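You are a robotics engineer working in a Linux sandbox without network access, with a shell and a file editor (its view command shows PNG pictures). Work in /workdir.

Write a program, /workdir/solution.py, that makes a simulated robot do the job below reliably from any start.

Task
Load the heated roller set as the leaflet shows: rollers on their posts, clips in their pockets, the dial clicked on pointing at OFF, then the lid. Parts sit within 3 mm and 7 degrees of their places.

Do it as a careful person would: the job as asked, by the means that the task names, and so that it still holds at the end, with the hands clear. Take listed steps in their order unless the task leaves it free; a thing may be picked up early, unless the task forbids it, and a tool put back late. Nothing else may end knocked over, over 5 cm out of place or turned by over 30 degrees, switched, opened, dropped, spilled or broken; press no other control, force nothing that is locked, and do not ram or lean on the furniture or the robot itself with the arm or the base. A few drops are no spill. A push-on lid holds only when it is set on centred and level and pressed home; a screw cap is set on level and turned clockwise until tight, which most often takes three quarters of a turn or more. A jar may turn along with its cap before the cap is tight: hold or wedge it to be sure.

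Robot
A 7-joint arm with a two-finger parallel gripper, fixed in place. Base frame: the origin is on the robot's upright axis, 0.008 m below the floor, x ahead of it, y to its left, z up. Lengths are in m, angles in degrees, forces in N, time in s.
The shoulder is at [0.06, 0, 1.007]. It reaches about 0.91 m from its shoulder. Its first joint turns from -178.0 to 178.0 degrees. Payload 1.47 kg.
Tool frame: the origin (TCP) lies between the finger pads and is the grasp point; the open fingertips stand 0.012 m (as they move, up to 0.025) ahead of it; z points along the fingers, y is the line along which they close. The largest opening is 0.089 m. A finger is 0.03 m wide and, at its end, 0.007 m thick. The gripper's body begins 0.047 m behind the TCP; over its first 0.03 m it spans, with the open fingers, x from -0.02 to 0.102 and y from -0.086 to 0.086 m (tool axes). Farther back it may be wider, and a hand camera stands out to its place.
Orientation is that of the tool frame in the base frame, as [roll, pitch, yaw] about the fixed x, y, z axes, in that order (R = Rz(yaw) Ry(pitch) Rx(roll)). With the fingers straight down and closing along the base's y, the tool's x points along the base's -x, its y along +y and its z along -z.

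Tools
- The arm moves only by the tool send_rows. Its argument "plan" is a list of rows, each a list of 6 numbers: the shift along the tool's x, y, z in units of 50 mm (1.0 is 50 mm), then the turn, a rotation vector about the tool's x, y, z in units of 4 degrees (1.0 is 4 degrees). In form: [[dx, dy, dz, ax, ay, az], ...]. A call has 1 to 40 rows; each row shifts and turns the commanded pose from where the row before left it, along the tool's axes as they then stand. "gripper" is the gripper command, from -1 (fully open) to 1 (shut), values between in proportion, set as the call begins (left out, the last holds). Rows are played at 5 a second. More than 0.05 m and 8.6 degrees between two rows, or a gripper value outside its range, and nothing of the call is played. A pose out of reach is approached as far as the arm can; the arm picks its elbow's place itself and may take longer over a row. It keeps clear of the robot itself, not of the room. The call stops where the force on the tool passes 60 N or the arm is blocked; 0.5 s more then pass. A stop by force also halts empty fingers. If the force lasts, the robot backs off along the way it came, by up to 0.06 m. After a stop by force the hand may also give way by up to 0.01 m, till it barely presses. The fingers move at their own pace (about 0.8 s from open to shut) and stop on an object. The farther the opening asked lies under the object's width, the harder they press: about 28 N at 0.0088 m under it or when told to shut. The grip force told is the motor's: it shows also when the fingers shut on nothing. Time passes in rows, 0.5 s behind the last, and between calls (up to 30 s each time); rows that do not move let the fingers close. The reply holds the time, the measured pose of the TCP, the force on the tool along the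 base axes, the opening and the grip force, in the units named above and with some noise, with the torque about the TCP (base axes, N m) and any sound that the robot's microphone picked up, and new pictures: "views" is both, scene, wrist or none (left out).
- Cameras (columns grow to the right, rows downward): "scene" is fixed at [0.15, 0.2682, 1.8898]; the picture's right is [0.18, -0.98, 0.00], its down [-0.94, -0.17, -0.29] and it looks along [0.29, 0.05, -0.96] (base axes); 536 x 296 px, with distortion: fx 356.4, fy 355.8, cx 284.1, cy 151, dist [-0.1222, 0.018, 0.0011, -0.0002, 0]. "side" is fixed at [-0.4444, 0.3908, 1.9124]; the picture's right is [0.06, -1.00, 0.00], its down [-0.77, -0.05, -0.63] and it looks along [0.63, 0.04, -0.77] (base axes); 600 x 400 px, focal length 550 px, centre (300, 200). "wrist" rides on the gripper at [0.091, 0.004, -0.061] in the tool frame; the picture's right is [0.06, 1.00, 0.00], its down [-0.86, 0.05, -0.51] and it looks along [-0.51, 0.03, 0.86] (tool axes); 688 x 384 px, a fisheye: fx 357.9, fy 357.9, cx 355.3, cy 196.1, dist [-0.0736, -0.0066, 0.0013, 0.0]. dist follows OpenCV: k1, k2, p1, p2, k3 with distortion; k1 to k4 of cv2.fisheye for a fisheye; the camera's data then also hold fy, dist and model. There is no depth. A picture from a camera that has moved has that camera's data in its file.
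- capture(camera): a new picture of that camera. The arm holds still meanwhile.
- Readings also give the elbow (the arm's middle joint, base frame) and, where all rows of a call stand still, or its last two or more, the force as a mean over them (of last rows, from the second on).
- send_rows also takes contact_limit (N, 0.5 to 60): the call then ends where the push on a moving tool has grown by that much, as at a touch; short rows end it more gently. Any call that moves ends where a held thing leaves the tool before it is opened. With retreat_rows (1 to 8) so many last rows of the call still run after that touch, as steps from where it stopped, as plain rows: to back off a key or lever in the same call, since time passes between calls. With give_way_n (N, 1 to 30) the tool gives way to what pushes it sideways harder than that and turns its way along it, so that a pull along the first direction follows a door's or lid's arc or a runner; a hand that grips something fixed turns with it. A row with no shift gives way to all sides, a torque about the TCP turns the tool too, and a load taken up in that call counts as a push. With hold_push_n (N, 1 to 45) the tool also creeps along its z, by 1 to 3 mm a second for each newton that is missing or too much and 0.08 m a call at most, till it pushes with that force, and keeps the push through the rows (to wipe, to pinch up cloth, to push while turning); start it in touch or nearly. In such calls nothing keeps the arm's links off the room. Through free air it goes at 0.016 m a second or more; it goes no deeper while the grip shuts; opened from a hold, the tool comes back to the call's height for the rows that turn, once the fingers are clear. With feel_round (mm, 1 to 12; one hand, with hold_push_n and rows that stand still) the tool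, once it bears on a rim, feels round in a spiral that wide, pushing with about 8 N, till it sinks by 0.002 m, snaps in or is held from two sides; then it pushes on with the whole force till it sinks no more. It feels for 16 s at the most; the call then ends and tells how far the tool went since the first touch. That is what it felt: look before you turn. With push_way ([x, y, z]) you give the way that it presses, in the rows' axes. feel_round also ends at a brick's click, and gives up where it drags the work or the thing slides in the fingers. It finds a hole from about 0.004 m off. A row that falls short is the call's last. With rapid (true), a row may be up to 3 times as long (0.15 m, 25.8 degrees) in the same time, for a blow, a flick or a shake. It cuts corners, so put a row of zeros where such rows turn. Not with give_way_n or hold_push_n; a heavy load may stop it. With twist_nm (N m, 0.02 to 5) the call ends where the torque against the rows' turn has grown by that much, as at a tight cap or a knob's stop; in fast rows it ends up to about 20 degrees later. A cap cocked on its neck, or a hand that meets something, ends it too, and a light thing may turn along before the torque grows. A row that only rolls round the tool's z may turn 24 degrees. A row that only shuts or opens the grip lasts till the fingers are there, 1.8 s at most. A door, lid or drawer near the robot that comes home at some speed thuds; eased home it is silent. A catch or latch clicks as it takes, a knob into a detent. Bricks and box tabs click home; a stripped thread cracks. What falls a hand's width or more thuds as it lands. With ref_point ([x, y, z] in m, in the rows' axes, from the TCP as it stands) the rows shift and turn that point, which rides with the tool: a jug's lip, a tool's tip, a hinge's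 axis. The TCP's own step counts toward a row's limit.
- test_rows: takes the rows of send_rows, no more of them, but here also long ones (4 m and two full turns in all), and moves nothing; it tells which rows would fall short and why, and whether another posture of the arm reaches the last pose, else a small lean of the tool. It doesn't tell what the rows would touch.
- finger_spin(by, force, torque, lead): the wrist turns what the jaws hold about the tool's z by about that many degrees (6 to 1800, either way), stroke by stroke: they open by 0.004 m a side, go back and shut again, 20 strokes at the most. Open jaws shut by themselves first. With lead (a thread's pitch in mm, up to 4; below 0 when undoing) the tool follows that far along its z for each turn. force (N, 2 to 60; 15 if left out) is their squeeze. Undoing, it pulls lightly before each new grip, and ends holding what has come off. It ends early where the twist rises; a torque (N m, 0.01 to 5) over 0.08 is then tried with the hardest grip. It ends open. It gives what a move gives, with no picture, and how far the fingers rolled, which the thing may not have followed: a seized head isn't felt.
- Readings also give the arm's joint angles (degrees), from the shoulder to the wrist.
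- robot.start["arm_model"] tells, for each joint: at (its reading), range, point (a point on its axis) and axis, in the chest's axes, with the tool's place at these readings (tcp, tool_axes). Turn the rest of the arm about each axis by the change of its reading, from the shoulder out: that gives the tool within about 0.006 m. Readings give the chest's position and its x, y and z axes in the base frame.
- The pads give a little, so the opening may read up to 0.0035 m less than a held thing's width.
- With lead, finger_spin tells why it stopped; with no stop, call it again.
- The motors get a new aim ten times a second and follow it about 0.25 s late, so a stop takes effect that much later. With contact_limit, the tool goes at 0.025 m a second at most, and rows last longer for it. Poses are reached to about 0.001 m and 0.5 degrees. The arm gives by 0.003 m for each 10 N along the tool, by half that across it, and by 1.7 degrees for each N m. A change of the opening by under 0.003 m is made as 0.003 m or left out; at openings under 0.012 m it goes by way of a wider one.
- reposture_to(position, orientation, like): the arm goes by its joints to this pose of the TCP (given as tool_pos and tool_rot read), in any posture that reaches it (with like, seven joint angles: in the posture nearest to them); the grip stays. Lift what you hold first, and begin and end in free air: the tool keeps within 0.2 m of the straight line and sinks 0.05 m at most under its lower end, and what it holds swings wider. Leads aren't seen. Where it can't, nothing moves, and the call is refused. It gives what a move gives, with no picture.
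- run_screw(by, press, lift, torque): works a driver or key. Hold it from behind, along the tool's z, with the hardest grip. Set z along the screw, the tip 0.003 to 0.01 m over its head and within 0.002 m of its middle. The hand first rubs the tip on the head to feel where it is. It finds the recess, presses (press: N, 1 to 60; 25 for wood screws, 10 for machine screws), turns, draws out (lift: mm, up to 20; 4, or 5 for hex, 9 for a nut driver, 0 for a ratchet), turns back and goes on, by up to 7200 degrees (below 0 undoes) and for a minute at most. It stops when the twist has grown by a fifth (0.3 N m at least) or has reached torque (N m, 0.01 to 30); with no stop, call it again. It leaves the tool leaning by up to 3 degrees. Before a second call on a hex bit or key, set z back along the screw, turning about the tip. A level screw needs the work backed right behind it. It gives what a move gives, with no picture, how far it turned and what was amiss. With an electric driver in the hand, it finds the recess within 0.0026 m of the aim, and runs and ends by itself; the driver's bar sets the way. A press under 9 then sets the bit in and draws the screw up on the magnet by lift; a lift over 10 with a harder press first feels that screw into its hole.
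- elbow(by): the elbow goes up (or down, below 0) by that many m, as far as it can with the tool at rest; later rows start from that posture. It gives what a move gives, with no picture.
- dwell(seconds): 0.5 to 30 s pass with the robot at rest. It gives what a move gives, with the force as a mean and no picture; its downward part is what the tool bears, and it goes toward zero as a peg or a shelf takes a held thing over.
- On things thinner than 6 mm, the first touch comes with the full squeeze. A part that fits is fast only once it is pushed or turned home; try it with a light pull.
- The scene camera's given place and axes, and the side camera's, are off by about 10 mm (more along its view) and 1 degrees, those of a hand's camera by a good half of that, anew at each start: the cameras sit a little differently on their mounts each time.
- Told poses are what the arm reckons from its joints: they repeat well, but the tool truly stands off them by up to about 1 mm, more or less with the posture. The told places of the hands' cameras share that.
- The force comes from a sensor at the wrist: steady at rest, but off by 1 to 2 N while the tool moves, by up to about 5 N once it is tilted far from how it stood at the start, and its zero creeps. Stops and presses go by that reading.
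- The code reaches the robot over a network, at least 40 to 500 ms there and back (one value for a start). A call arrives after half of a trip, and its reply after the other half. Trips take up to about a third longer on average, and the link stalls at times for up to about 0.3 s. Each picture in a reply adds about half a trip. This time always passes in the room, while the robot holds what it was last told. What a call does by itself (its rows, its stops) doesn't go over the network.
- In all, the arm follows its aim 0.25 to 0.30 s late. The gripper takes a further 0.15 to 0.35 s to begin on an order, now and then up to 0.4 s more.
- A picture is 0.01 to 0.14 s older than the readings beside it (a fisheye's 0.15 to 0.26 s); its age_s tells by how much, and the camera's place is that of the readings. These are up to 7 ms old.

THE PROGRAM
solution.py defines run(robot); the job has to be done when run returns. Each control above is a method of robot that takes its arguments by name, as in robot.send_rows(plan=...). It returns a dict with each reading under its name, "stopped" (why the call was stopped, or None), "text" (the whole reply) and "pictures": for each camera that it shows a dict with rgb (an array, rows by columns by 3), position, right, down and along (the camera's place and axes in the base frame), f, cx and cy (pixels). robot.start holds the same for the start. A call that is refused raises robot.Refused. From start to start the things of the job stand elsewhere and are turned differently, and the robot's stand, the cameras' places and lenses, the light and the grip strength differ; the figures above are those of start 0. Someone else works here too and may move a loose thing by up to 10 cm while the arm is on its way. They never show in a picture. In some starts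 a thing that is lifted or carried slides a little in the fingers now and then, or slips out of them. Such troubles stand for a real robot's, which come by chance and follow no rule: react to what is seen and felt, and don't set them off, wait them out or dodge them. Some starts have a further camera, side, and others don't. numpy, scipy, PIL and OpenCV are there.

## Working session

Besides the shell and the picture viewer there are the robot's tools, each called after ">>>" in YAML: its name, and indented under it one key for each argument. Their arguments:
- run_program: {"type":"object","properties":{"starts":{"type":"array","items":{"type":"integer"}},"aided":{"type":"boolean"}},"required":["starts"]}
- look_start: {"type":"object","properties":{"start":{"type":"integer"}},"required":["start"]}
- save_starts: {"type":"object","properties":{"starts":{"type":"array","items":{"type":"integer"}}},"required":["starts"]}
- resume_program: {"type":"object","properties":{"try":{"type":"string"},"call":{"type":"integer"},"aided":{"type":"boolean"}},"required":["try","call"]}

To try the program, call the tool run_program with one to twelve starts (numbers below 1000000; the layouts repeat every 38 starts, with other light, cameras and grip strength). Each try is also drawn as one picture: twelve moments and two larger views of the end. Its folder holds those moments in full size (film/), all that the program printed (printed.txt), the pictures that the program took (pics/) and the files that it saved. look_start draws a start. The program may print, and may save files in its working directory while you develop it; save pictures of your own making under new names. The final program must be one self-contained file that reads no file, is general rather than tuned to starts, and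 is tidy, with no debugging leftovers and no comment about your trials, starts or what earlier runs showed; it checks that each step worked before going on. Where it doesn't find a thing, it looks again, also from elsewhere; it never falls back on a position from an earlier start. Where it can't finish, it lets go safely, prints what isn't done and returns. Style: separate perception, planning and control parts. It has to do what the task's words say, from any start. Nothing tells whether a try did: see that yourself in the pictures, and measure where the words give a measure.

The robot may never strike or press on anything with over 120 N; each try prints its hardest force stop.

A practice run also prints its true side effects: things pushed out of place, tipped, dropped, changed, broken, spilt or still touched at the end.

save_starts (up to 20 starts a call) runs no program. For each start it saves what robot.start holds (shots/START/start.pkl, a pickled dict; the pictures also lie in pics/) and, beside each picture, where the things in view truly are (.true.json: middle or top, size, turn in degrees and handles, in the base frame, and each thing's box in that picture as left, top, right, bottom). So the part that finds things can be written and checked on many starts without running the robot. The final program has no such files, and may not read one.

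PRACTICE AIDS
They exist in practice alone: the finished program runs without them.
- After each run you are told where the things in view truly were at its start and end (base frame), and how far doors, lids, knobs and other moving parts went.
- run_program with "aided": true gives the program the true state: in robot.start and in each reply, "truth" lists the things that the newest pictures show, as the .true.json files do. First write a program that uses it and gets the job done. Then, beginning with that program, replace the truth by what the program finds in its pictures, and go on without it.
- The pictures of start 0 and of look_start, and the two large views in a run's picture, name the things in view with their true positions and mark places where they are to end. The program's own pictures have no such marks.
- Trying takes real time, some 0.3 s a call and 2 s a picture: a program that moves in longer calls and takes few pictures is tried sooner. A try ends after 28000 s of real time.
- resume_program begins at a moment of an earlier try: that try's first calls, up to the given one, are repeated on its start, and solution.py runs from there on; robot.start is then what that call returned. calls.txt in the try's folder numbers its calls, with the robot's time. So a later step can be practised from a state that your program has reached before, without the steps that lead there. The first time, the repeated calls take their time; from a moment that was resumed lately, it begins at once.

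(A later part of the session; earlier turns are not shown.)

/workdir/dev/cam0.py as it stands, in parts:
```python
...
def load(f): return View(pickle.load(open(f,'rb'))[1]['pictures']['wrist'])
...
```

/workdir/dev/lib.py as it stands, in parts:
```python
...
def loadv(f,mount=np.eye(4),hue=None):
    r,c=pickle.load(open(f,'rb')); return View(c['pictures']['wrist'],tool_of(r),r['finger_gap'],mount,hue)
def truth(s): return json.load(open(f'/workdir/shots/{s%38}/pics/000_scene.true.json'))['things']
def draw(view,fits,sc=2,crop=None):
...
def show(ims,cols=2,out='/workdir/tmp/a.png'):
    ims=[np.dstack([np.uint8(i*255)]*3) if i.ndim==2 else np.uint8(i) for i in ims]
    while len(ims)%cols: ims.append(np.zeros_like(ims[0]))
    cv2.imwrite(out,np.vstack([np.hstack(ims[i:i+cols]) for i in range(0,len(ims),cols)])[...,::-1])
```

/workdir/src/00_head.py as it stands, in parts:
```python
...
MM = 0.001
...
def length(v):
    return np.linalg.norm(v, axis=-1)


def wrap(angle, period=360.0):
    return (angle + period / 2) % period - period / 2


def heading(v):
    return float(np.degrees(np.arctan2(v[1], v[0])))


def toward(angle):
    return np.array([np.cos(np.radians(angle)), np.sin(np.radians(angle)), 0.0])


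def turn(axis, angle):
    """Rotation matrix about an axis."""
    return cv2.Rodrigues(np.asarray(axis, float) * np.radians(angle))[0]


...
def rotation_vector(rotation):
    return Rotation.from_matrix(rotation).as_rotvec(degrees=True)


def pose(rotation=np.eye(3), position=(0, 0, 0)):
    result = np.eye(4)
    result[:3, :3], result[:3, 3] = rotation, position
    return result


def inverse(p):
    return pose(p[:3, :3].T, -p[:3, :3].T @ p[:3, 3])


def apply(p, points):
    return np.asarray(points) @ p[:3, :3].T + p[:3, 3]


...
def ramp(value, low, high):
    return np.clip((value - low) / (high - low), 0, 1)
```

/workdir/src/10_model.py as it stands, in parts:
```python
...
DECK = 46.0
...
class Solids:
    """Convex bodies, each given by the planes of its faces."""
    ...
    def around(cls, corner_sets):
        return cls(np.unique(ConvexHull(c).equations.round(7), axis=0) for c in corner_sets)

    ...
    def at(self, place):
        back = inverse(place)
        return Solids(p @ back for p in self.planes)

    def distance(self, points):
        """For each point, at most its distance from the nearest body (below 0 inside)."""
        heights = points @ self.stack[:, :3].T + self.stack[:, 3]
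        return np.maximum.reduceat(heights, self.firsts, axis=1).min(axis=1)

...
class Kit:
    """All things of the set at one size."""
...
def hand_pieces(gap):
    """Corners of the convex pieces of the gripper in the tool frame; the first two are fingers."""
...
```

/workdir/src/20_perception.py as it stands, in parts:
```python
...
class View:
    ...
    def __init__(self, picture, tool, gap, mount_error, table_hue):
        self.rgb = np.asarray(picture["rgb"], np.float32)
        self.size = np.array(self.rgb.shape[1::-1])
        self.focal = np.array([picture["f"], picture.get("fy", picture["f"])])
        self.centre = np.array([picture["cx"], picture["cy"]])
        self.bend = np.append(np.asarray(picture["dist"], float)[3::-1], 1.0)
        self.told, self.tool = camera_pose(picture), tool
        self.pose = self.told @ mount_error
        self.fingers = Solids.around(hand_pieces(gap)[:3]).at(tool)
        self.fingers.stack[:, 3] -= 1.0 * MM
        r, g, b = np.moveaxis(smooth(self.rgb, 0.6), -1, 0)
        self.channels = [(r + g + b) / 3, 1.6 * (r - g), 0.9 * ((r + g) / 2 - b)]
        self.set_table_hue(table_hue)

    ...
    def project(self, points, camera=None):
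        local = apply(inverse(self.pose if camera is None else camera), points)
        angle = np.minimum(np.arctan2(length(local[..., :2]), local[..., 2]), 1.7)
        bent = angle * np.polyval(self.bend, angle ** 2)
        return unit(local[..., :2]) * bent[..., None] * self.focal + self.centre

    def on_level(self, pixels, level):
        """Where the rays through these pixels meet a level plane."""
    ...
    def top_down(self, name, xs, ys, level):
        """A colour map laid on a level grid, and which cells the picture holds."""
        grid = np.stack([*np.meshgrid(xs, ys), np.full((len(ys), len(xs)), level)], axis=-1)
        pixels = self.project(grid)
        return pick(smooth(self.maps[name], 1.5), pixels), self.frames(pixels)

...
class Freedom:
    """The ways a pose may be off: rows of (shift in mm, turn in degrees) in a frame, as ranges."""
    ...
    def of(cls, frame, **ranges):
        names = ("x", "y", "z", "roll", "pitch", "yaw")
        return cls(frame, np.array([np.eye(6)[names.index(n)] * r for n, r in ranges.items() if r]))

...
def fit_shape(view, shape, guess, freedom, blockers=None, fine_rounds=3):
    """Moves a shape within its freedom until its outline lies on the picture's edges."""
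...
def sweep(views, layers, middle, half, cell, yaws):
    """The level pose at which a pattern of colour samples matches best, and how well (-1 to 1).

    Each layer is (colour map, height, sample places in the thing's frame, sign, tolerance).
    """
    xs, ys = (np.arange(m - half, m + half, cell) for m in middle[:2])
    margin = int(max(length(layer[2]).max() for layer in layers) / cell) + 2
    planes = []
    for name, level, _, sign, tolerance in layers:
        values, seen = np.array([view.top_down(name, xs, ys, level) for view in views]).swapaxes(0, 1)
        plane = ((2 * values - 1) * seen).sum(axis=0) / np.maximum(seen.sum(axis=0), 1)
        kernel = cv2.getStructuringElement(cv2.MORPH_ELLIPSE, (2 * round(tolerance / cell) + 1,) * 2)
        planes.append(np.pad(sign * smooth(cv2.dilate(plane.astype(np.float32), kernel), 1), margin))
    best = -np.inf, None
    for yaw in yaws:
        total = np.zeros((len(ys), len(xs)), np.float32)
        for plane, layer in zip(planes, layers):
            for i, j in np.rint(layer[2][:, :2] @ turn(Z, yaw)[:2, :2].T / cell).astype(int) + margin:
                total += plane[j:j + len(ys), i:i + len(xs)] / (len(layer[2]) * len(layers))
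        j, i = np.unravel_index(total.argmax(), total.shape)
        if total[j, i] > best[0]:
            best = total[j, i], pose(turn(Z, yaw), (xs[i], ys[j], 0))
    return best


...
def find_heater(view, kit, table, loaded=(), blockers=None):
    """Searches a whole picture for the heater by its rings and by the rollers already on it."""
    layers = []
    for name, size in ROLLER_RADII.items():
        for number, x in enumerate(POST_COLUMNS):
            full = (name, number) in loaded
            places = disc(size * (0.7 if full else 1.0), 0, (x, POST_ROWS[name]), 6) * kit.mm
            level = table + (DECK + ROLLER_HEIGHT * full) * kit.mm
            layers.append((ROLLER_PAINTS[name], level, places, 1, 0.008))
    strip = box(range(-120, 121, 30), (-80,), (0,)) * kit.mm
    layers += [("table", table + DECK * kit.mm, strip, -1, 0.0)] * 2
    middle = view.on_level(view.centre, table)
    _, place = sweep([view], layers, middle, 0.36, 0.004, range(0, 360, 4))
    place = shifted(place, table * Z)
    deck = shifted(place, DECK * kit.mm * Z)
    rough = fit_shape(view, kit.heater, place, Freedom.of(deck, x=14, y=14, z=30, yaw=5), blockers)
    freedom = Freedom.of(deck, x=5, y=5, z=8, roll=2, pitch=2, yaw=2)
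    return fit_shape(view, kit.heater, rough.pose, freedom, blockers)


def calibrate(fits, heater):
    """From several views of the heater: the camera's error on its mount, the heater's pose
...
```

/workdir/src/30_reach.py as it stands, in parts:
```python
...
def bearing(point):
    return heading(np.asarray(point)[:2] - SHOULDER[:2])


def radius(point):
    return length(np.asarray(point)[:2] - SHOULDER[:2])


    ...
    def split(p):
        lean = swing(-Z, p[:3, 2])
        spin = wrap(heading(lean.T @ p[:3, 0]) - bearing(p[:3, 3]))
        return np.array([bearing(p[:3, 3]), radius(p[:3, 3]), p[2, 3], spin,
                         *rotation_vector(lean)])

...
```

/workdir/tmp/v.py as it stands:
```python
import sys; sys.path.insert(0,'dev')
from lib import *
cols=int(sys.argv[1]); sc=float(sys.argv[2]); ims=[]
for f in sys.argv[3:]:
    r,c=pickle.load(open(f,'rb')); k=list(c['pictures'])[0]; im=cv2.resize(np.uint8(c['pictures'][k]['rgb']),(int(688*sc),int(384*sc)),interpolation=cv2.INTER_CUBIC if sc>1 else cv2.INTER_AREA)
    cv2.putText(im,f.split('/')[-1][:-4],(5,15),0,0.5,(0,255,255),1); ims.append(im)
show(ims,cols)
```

View /workdir/tmp/a.png

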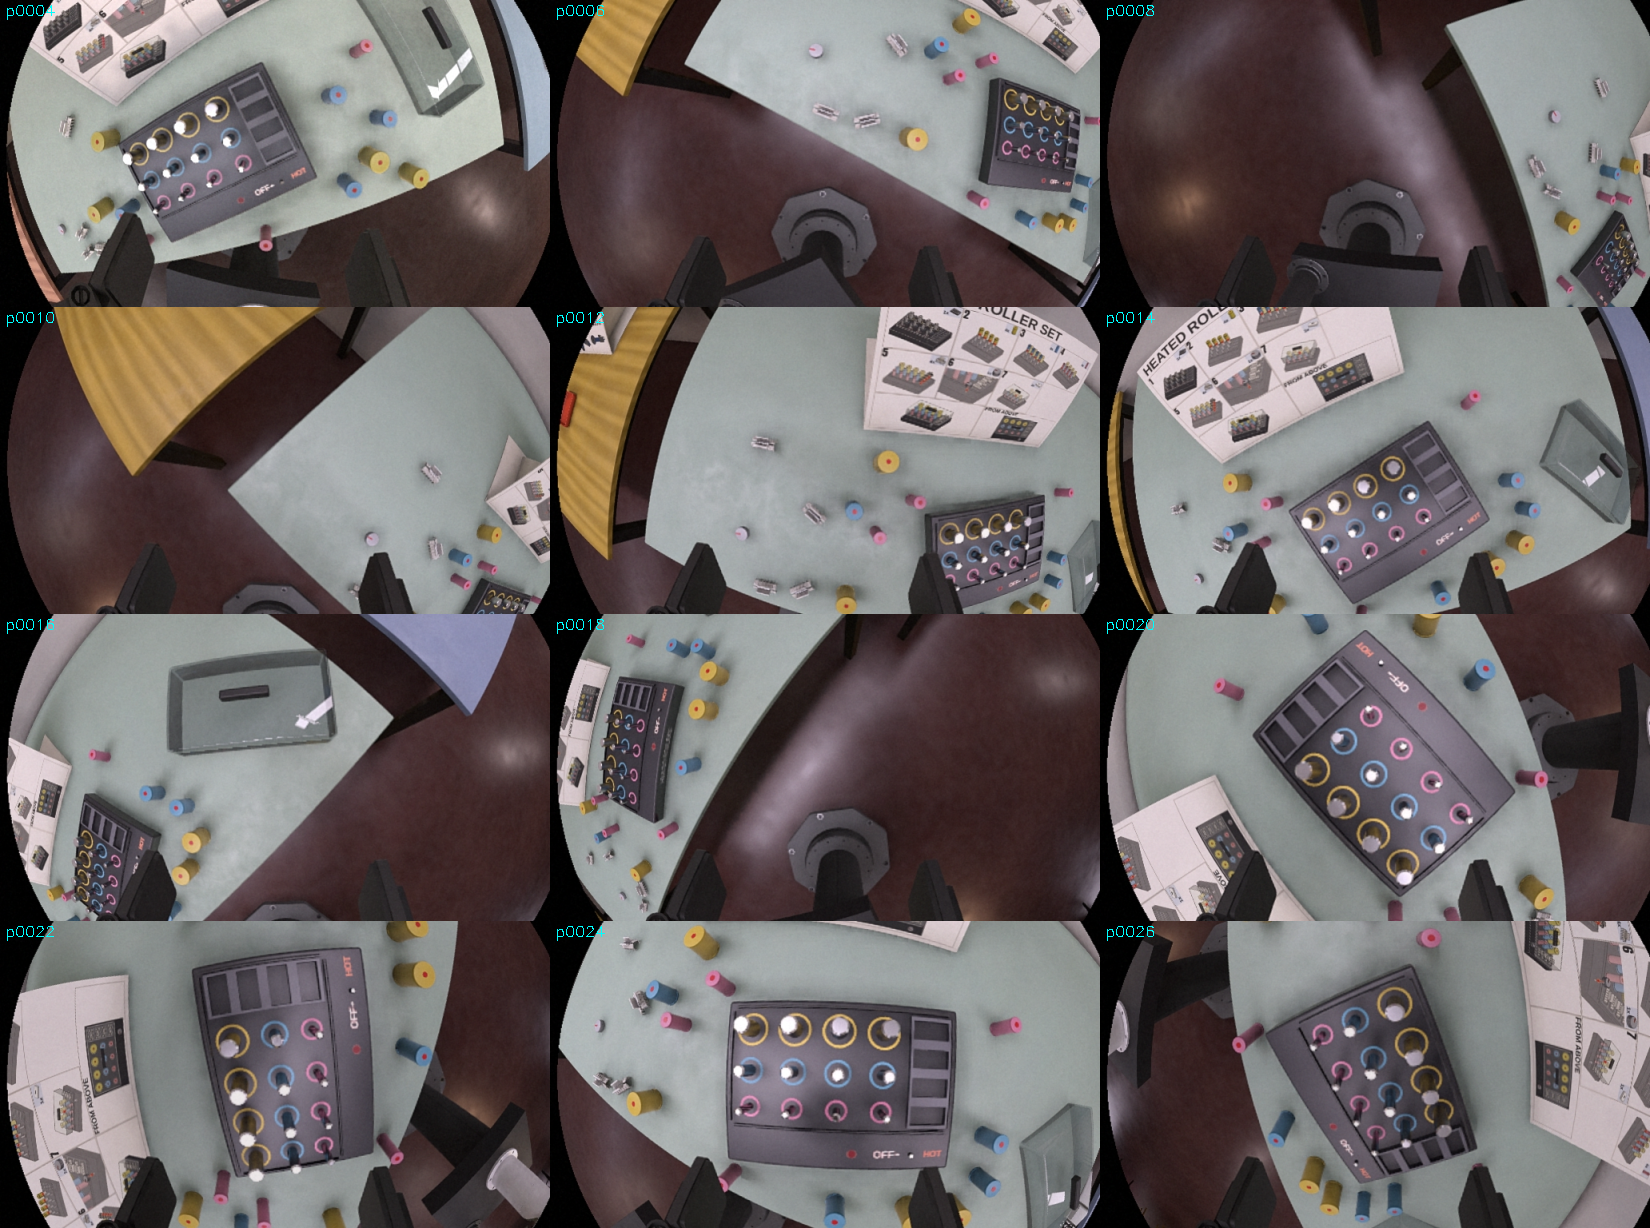

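```bash
cd /workdir && cat > tmp/t.py <<'E'
import sys; sys.path.insert(0,'dev')
from lib import *
ims=[]
for s in (15,34,13,35):
    v=loadv(f'runs/010_start{s}/p0004.pkl'); print(v.table_hue,v.focal); m=v.maps
    ims+=[v.rgb,np.dstack([m['pink'],m['yellow'],m['blue']])*255,np.dstack([m['pale'],m['table']*.5,m['dark']])*255]
show([cv2.resize(np.uint8(i),None,fx=.8,fy=.8,interpolation=cv2.INTER_AREA) for i in ims],3)
E
python tmp/t.py
```

```text
[-0.031  0.026] [343. 343.]
[-0.04   0.032] [346.4 346.4]
[-0.071 -0.021] [334.4 334.4]
[-0.072  0.095] [336.7 336.7]
```

View /workdir/tmp/a.png

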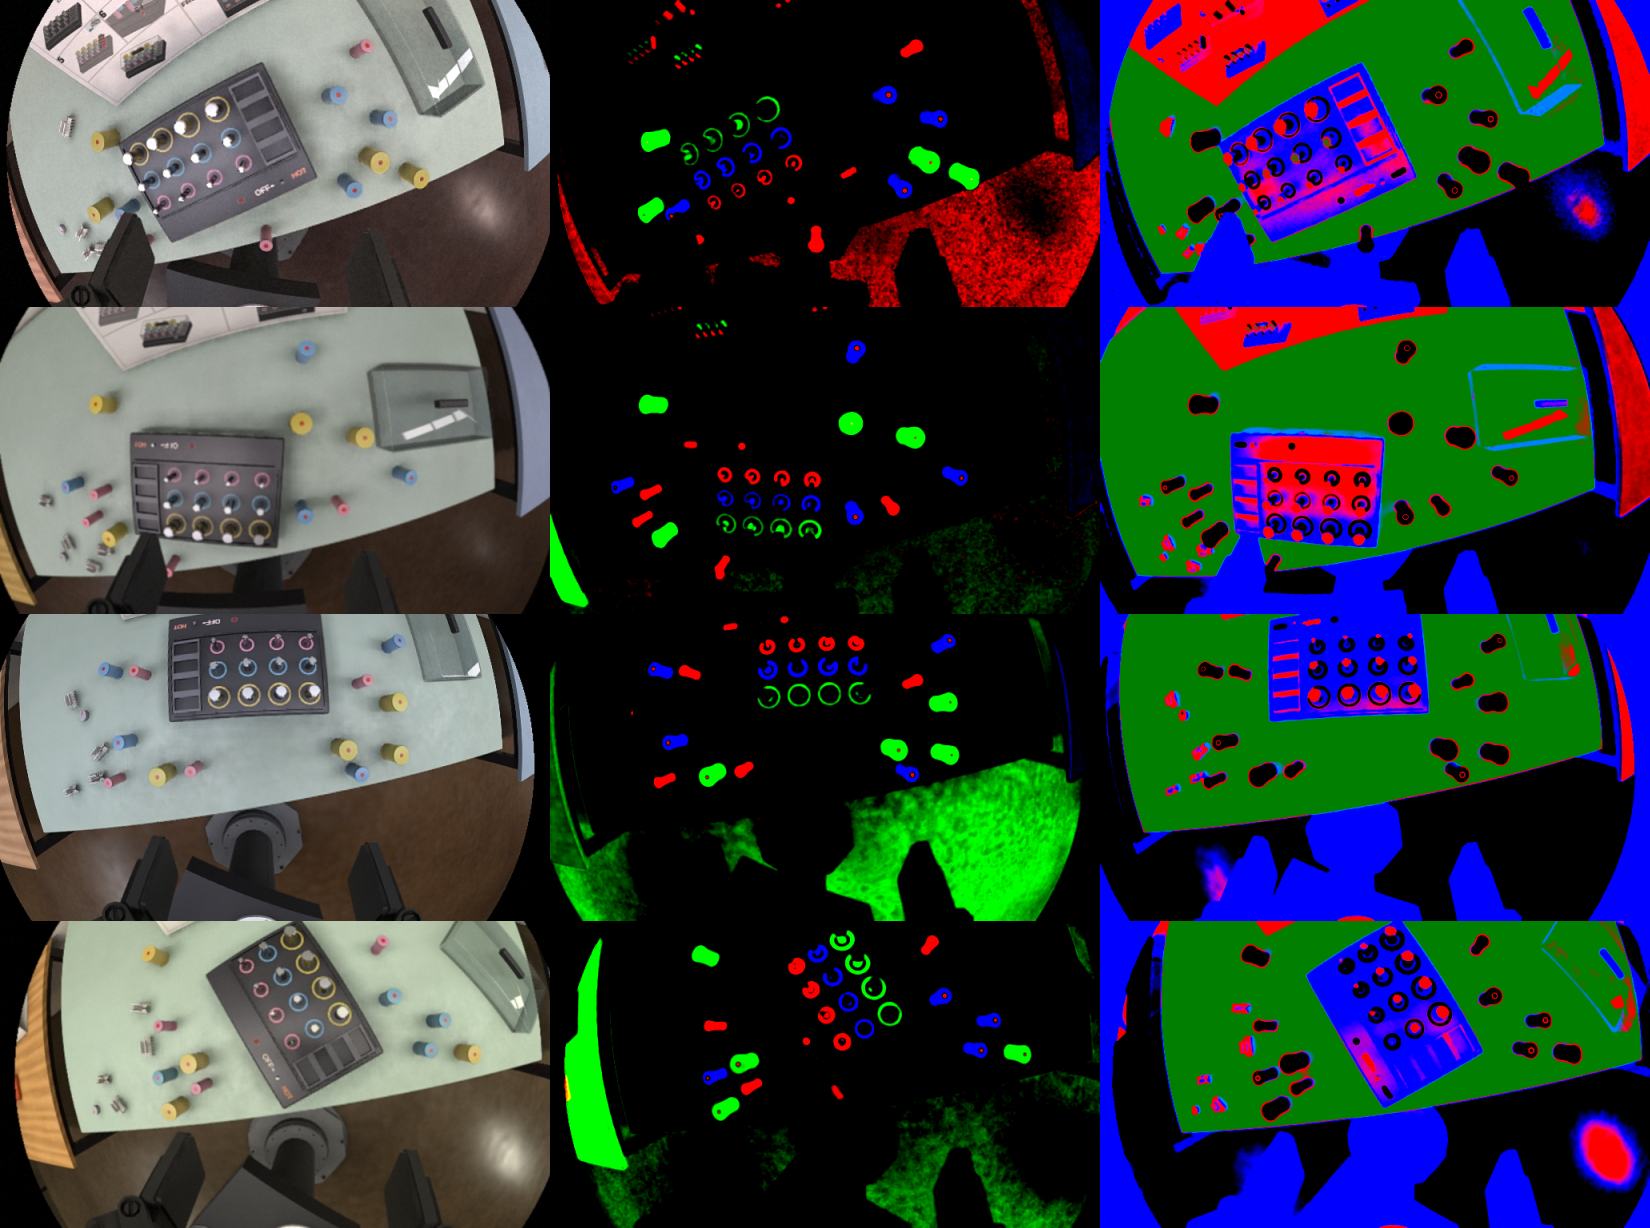

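```bash
cd /workdir && python - <<'E'
import re
p='src/20_perception.py'; s=open(p).read()
s=s.replace("""        plane = ((2 * values - 1) * seen).sum(axis=0) / np.maximum(seen.sum(axis=0), 1)
""","""        values = ramp(values, 0.05, 0.4) if tolerance else values
        plane = ((2 * values - 1) * seen).sum(axis=0) / np.maximum(seen.sum(axis=0), 1)
""")
s=s.replace("""[("table", table + DECK * kit.mm, strip, -1, 0.0)] * 2""","""[("neutral", table + DECK * kit.mm, strip, 1, 0.0)] * 2""")
s=s.replace("""        self.fingers = Solids.around(hand_pieces(gap)[:3]).at(tool)
        self.fingers.stack[:, 3] -= 1.0 * MM
""","""        self.fingers = Solids.around(hand_pieces(gap)[:3]).at(tool).grown(MM)
""")
open(p,'w').write(s)
p='src/10_model.py'; s=open(p).read()
s=s.replace("""    def distance(self, points):""","""    def grown(self, margin):
        return Solids(p - (0, 0, 0, margin) for p in self.planes)

    def distance(self, points):""")
open(p,'w').write(s)
E
cat > tmp/t.py <<'E'
import sys; sys.path.insert(0,'dev')
from lib import *
kit=Kit(.975); ims=[]; cal=pickle.load(open('tmp/cal.pkl','rb'))
for s in [1,4,13,34,35,15]:
    fs=[f'runs/010_start{s}/p{n:04d}.pkl' for n in (4,6,12,14,20,22,24,26)]
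    if s==15: fs=[f'runs/010_start{s}/p{n:04d}.pkl' for n in (4,6,8,10,12)]
    fits=[]; t=time.time()
    for f in fs:
        v=loadv(f); fits.append(find_heater(v,kit,.74))
    for sub in (fits[4:]+fits[:1],fits):
        m,H,sz,e=calibrate([f for f in sub if f.support>.6],pose(turn(Z,heading(fits[0].pose[:3,0])),fits[0].pose[:3,3])); T=truth(s)[0]
        print(s,[round(float(f.support),2) for f in sub],m[:3,3]*1000,rotation_vector(m[:3,:3]),(H[:3,3]-[*T['centre'][:2],T['foot_top_z'][0]])*1000,round(sz*.975,4),round((T['size'][0]+T['size'][1])/.496,4),round(e,2))
    cal[s]=(m,H,sz*.975,fits[0].probes.view.table_hue)
pickle.dump(cal,open('tmp/cal.pkl','wb'))
E
python tmp/t.py;  python tmp/v.py 2 1.2 runs/010_start34/p00{10,12,14,16}.pkl runs/010_start{4,35}/p0016.pkl
```

```text
1 [0.97, 0.95, 0.96, 0.98, 0.93] [  7.754   1.353 -11.089] [ 0.736  0.5   -0.481] [-0.447  2.243 -0.314] 0.9373 0.9355 0.39
1 [0.93, 0.93, 0.9, 0.96, 0.97, 0.95, 0.96, 0.98] [ 10.007   1.029 -10.408] [ 0.672  0.108 -0.365] [-0.547  2.251 -0.157] 0.9361 0.9355 0.46
4 [0.96, 0.94, 0.96, 0.97, 0.97] [ 1.422 -1.535  3.103] [-0.478 -0.439 -0.358] [-0.284  0.511 -0.665] 0.9728 0.9718 0.39
4 [0.97, 0.94, 0.85, 0.94, 0.96, 0.94, 0.96, 0.97] [ 2.461 -1.945  3.391] [-0.546 -0.621 -0.274] [-0.282  0.522 -0.659] 0.9727 0.9718 0.44
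13 [0.96, 0.92, 0.98, 0.93, 0.97] [ -0.456  -1.763 -11.897] [ 0.116  0.075 -0.649] [-0.402 -0.797  0.82 ] 0.9346 0.9335 0.38
13 [0.97, 0.87, 0.82, 0.95, 0.96, 0.92, 0.98, 0.93] [ -0.268  -1.499 -11.655] [ 0.154  0.047 -0.709] [-0.421 -0.74   0.935] 0.934 0.9335 0.42
34 [0.95, 0.89, 0.95, 0.93, 0.88] [ -1.907  -1.96  -15.392] [0.221 0.245 0.113] [-0.41  -0.22  -0.171] 0.9325 0.9315 0.62
34 [0.88, 0.77, 0.2, 0.31, 0.95, 0.89, 0.95, 0.93] [ -1.308  -1.648 -14.923] [0.269 0.147 0.079] [-0.415 -0.198 -0.133] 0.9314 0.9315 0.63
35 [0.97, 0.94, 0.97, 0.92, 0.98] [ 1.188 -0.349 -9.478] [ 0.448 -0.173  0.246] [-0.86   0.118 -0.569] 0.951 0.9516 0.47
35 [0.98, 0.88, 0.73, 0.96, 0.97, 0.94, 0.97, 0.92] [ 0.589 -0.286 -9.457] [ 0.456 -0.072  0.056] [-0.904  0.16  -0.518] 0.9513 0.9516 0.53
15 [0.1, 0.94] [ 0.    -0.001  0.001] [0.045 0.204 0.037] [ 7.478 -0.726  8.923] 0.9712 0.994 0.42
15 [0.94, 0.89, 0.96, 0.71, 0.1] [-1.902  4.037  3.745] [-0.056  0.269  0.011] [-0.66   1.016 -5.452] 0.9951 0.994 0.45
```

View /workdir/tmp/a.png

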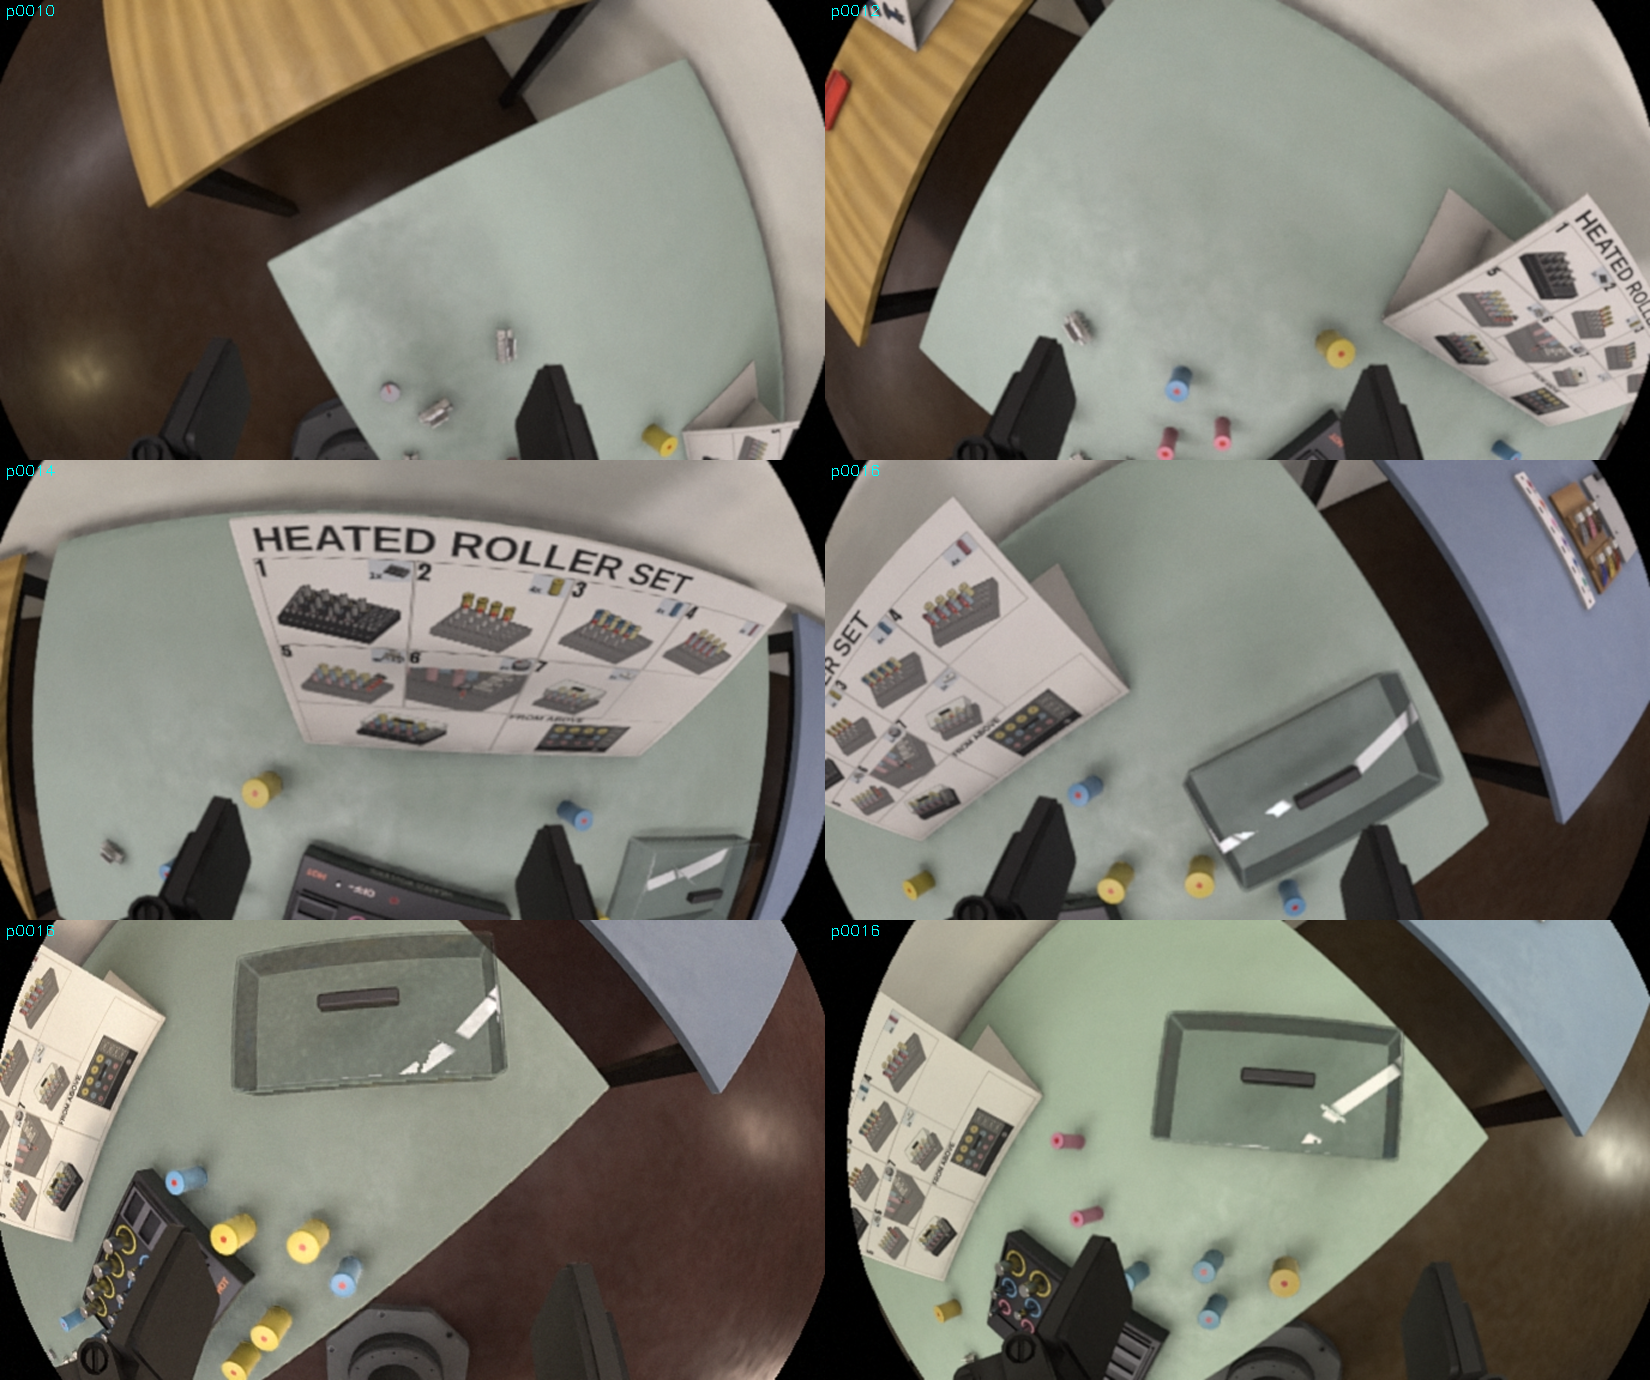

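```bash
cd /workdir && cat >> dev/lib.py <<'E'
CAL=pickle.load(open('/workdir/tmp/cal.pkl','rb'))
def cv(f):
    s=int(f.split('start')[1].split('/')[0]); return loadv(f,CAL[s][0],CAL[s][3])
def tri(obs):
    r=least_squares(lambda x:np.concatenate([v.project(x)-p for v,p in obs]),obs[0][0].on_level(obs[0][1],.8)); return r.x,np.abs(r.fun).max()
E
cat > tmp/t.py <<'E'
import sys; sys.path.insert(0,'dev')
from lib import *
a,b,c=[cv(f'runs/010_start34/p00{n}.pkl') for n in (14,16,12)]
P=lambda x,y:(np.array([x%825,y%460])+.5)/1.2-.5
tz=CAL[34][1][2,3]
TL=tri([(a,P(230,519)),(c,P(1587,194))]); TR=tri([(a,P(786,604)),(b,P(953,497))]); BL=tri([(a,P(304,742)),(b,P(922,840)),(c,P(1384,321))]); BR=tri([(a,P(640,756)),(b,P(1130,690))])
F=pose(turn(Z,heading(BR[0]-BL[0])),[*((BL[0]+BR[0])/2)[:2],tz])
for q in (TL,TR,BL,BR,(b.on_level(P(1058,564),tz),0),(c.on_level(P(1449,188),tz),0)): print(apply(inverse(F),q[0]),q[1])
a,b=[cv(f'runs/010_start1/p00{n}.pkl') for n in (12,14)]; tz=CAL[1][1][2,3]
P=lambda x,y:(np.array([x%550,y%307])+.5)/.8-.5
print(length(b.on_level(P(1221,462),tz)-b.on_level(P(1404,372),tz)))
a=cv('runs/004_start0/08_leaflet.pkl');print(length(a.on_level(P(1227,40),.748)-a.on_level(P(1561,47),.748)))
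# lid cross sections
ims=[]
for s,n,px in [(4,16,[(318,1002),(398,996)]),(35,16,[(1241,1075),(1314,1080)]),(34,16,[(1295,802),(1360,772)])]:
    v=cv(f'runs/010_start{s}/p00{n}.pkl'); tz=CAL[s][1][2,3]; k=Kit(CAL[s][2]); P=lambda x,y:(np.array([x%825,y%460])+.5)/1.2-.5
    e=[v.on_level(P(*p),tz+.085) for p in px]; G=pose(turn(Z,heading(e[1]-e[0])),[*((e[0]+e[1])/2)[:2],tz])
    f=fit_shape(v,k.kinds['lid'].shape,G,Freedom.of(G,x=10,y=10,yaw=8)); print(f.support,radius(f.pose[:3,3]),wrap(heading(f.pose[:3,0])-bearing(f.pose[:3,3]),180))
    for c in k.kinds['lid'].hull[0]:
        q=v.project(apply(f.pose,c)).round().astype(int); v.rgb[np.clip(q[1],0,383),q[0]]=(255,0,0)
    ims.append(draw(v,[f],3.3,(v.project(f.pose[:3,3]+Z*.06),410))[100:-100])
show(ims)
E
python tmp/t.py
```

```text
[-0.219  0.155  0.277] 0.2814783049081484
[0.217 0.156 0.275] 0.5326354182218438
[-0.219 -0.     0.007] 1.3862240880258128
[ 0.219 -0.     0.007] 0.023994439745564478
[0.216 0.2   0.   ] 0
[-0.219  0.201  0.   ] 0
0.39566716009708613
0.4608033627049853
0.8454545454545455 0.8260017912526058 -86.33571762144709Traceback (most recent call last):
  File "/workdir/tmp/t.py", line 21, in <module>
    ims.append(draw(v,[f],3.3,(v.project(f.pose[:3,3]+Z*.06),410))[100:-100])
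               ~~~~^^^^^^^^^^^^^^^^^^^^^^^^^^^^^^^^^^^^^^^^^^^^^^^
  File "/workdir/dev/lib.py", line 18, in draw
    c=(np.array(crop[0])*sc).astype(int); h=crop[1]; im=np.pad(im,((h,h),(h,h),(0,0))); c=np.clip(c,0,[688*sc,384*sc]); im=im[c[1]:c[1]+2*h,c[0]:c[0]+2*h]
                                                                                                                           ~~^^^^^^^^^^^^^^^^^^^^^^^^^^^^^
TypeError: slice indices must be integers or None or have an __index__ method
```

View /workdir/tmp/a.png

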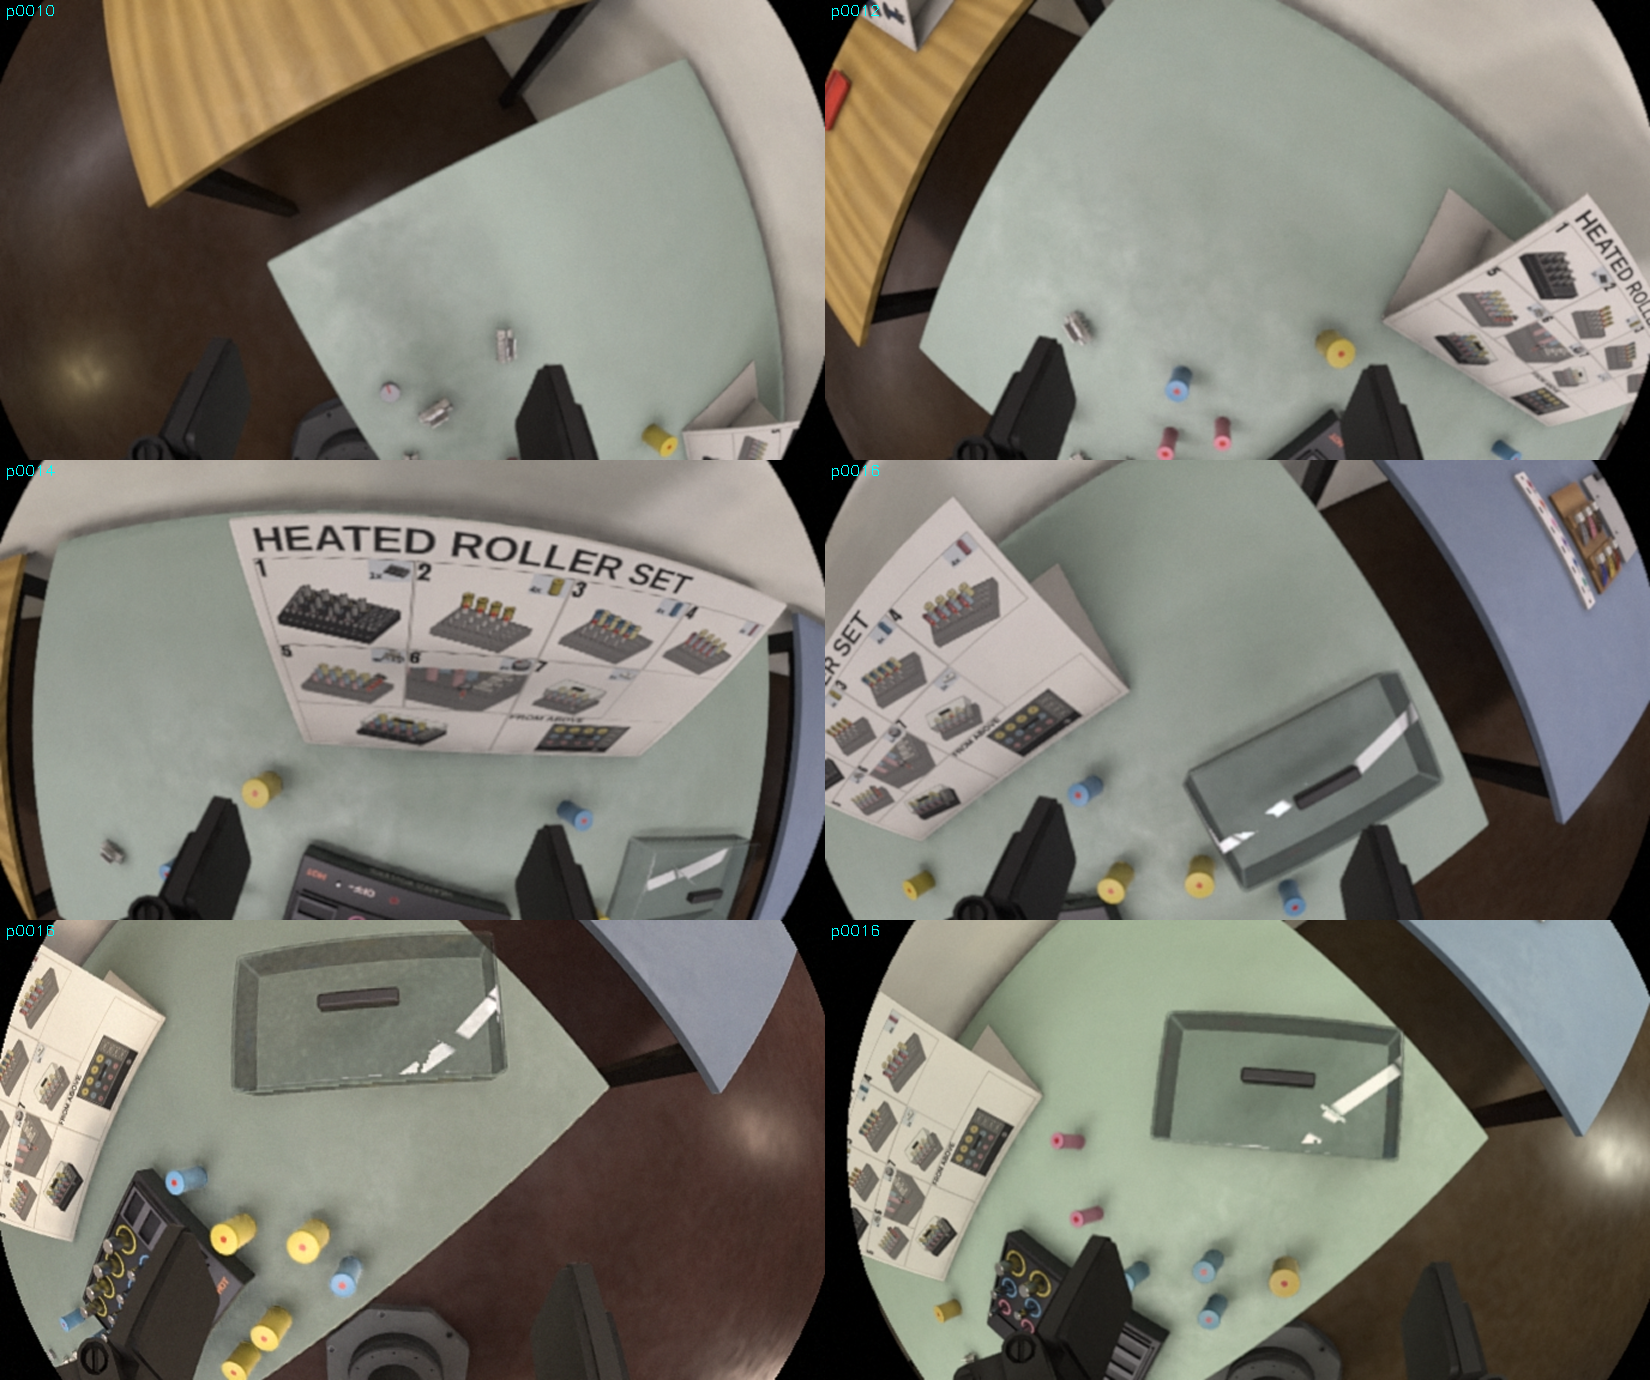

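```bash
cd /workdir && sed -i 's/c=np.clip(c,0,\[688\*sc,384\*sc\])/c=np.clip(c,0,[int(688*sc),int(384*sc)])/' dev/lib.py && python - <<'E'
s=open('tmp/t.py').read()
s=s.replace("show(ims)","""
tds=[]
for s in (1,4,13,35):
    acc=[]
    for n in (4,6,12,14,16,20,22,24,26):
        v=cv(f'runs/010_start{s}/p{n:04d}.pkl'); H=CAL[s][1]; c=H[:3,3]+toward(bearing(H[:3,3]))*.2
        xs=c[0]+(np.arange(410)-205)*.002; ys=c[1]-(np.arange(310)-155)*.002
        val,seen=v.top_down('table',xs,ys,H[2,3]+.004); acc.append(val*seen)
    tds.append(np.max(acc,0))
ims.append(np.vstack([np.hstack(tds[:2]),np.hstack(tds[2:])]))
show(ims)""")
open('tmp/t.py','w').write(s)
E
python tmp/t.py | tail -3
```

```text
0.8454545454545455 0.8260017912526058 -86.33571762144709
0.7981938801028512 0.7844438898610966 87.65981720009194
0.7925243315527378 0.6441371561355889 -48.19308435317417
```

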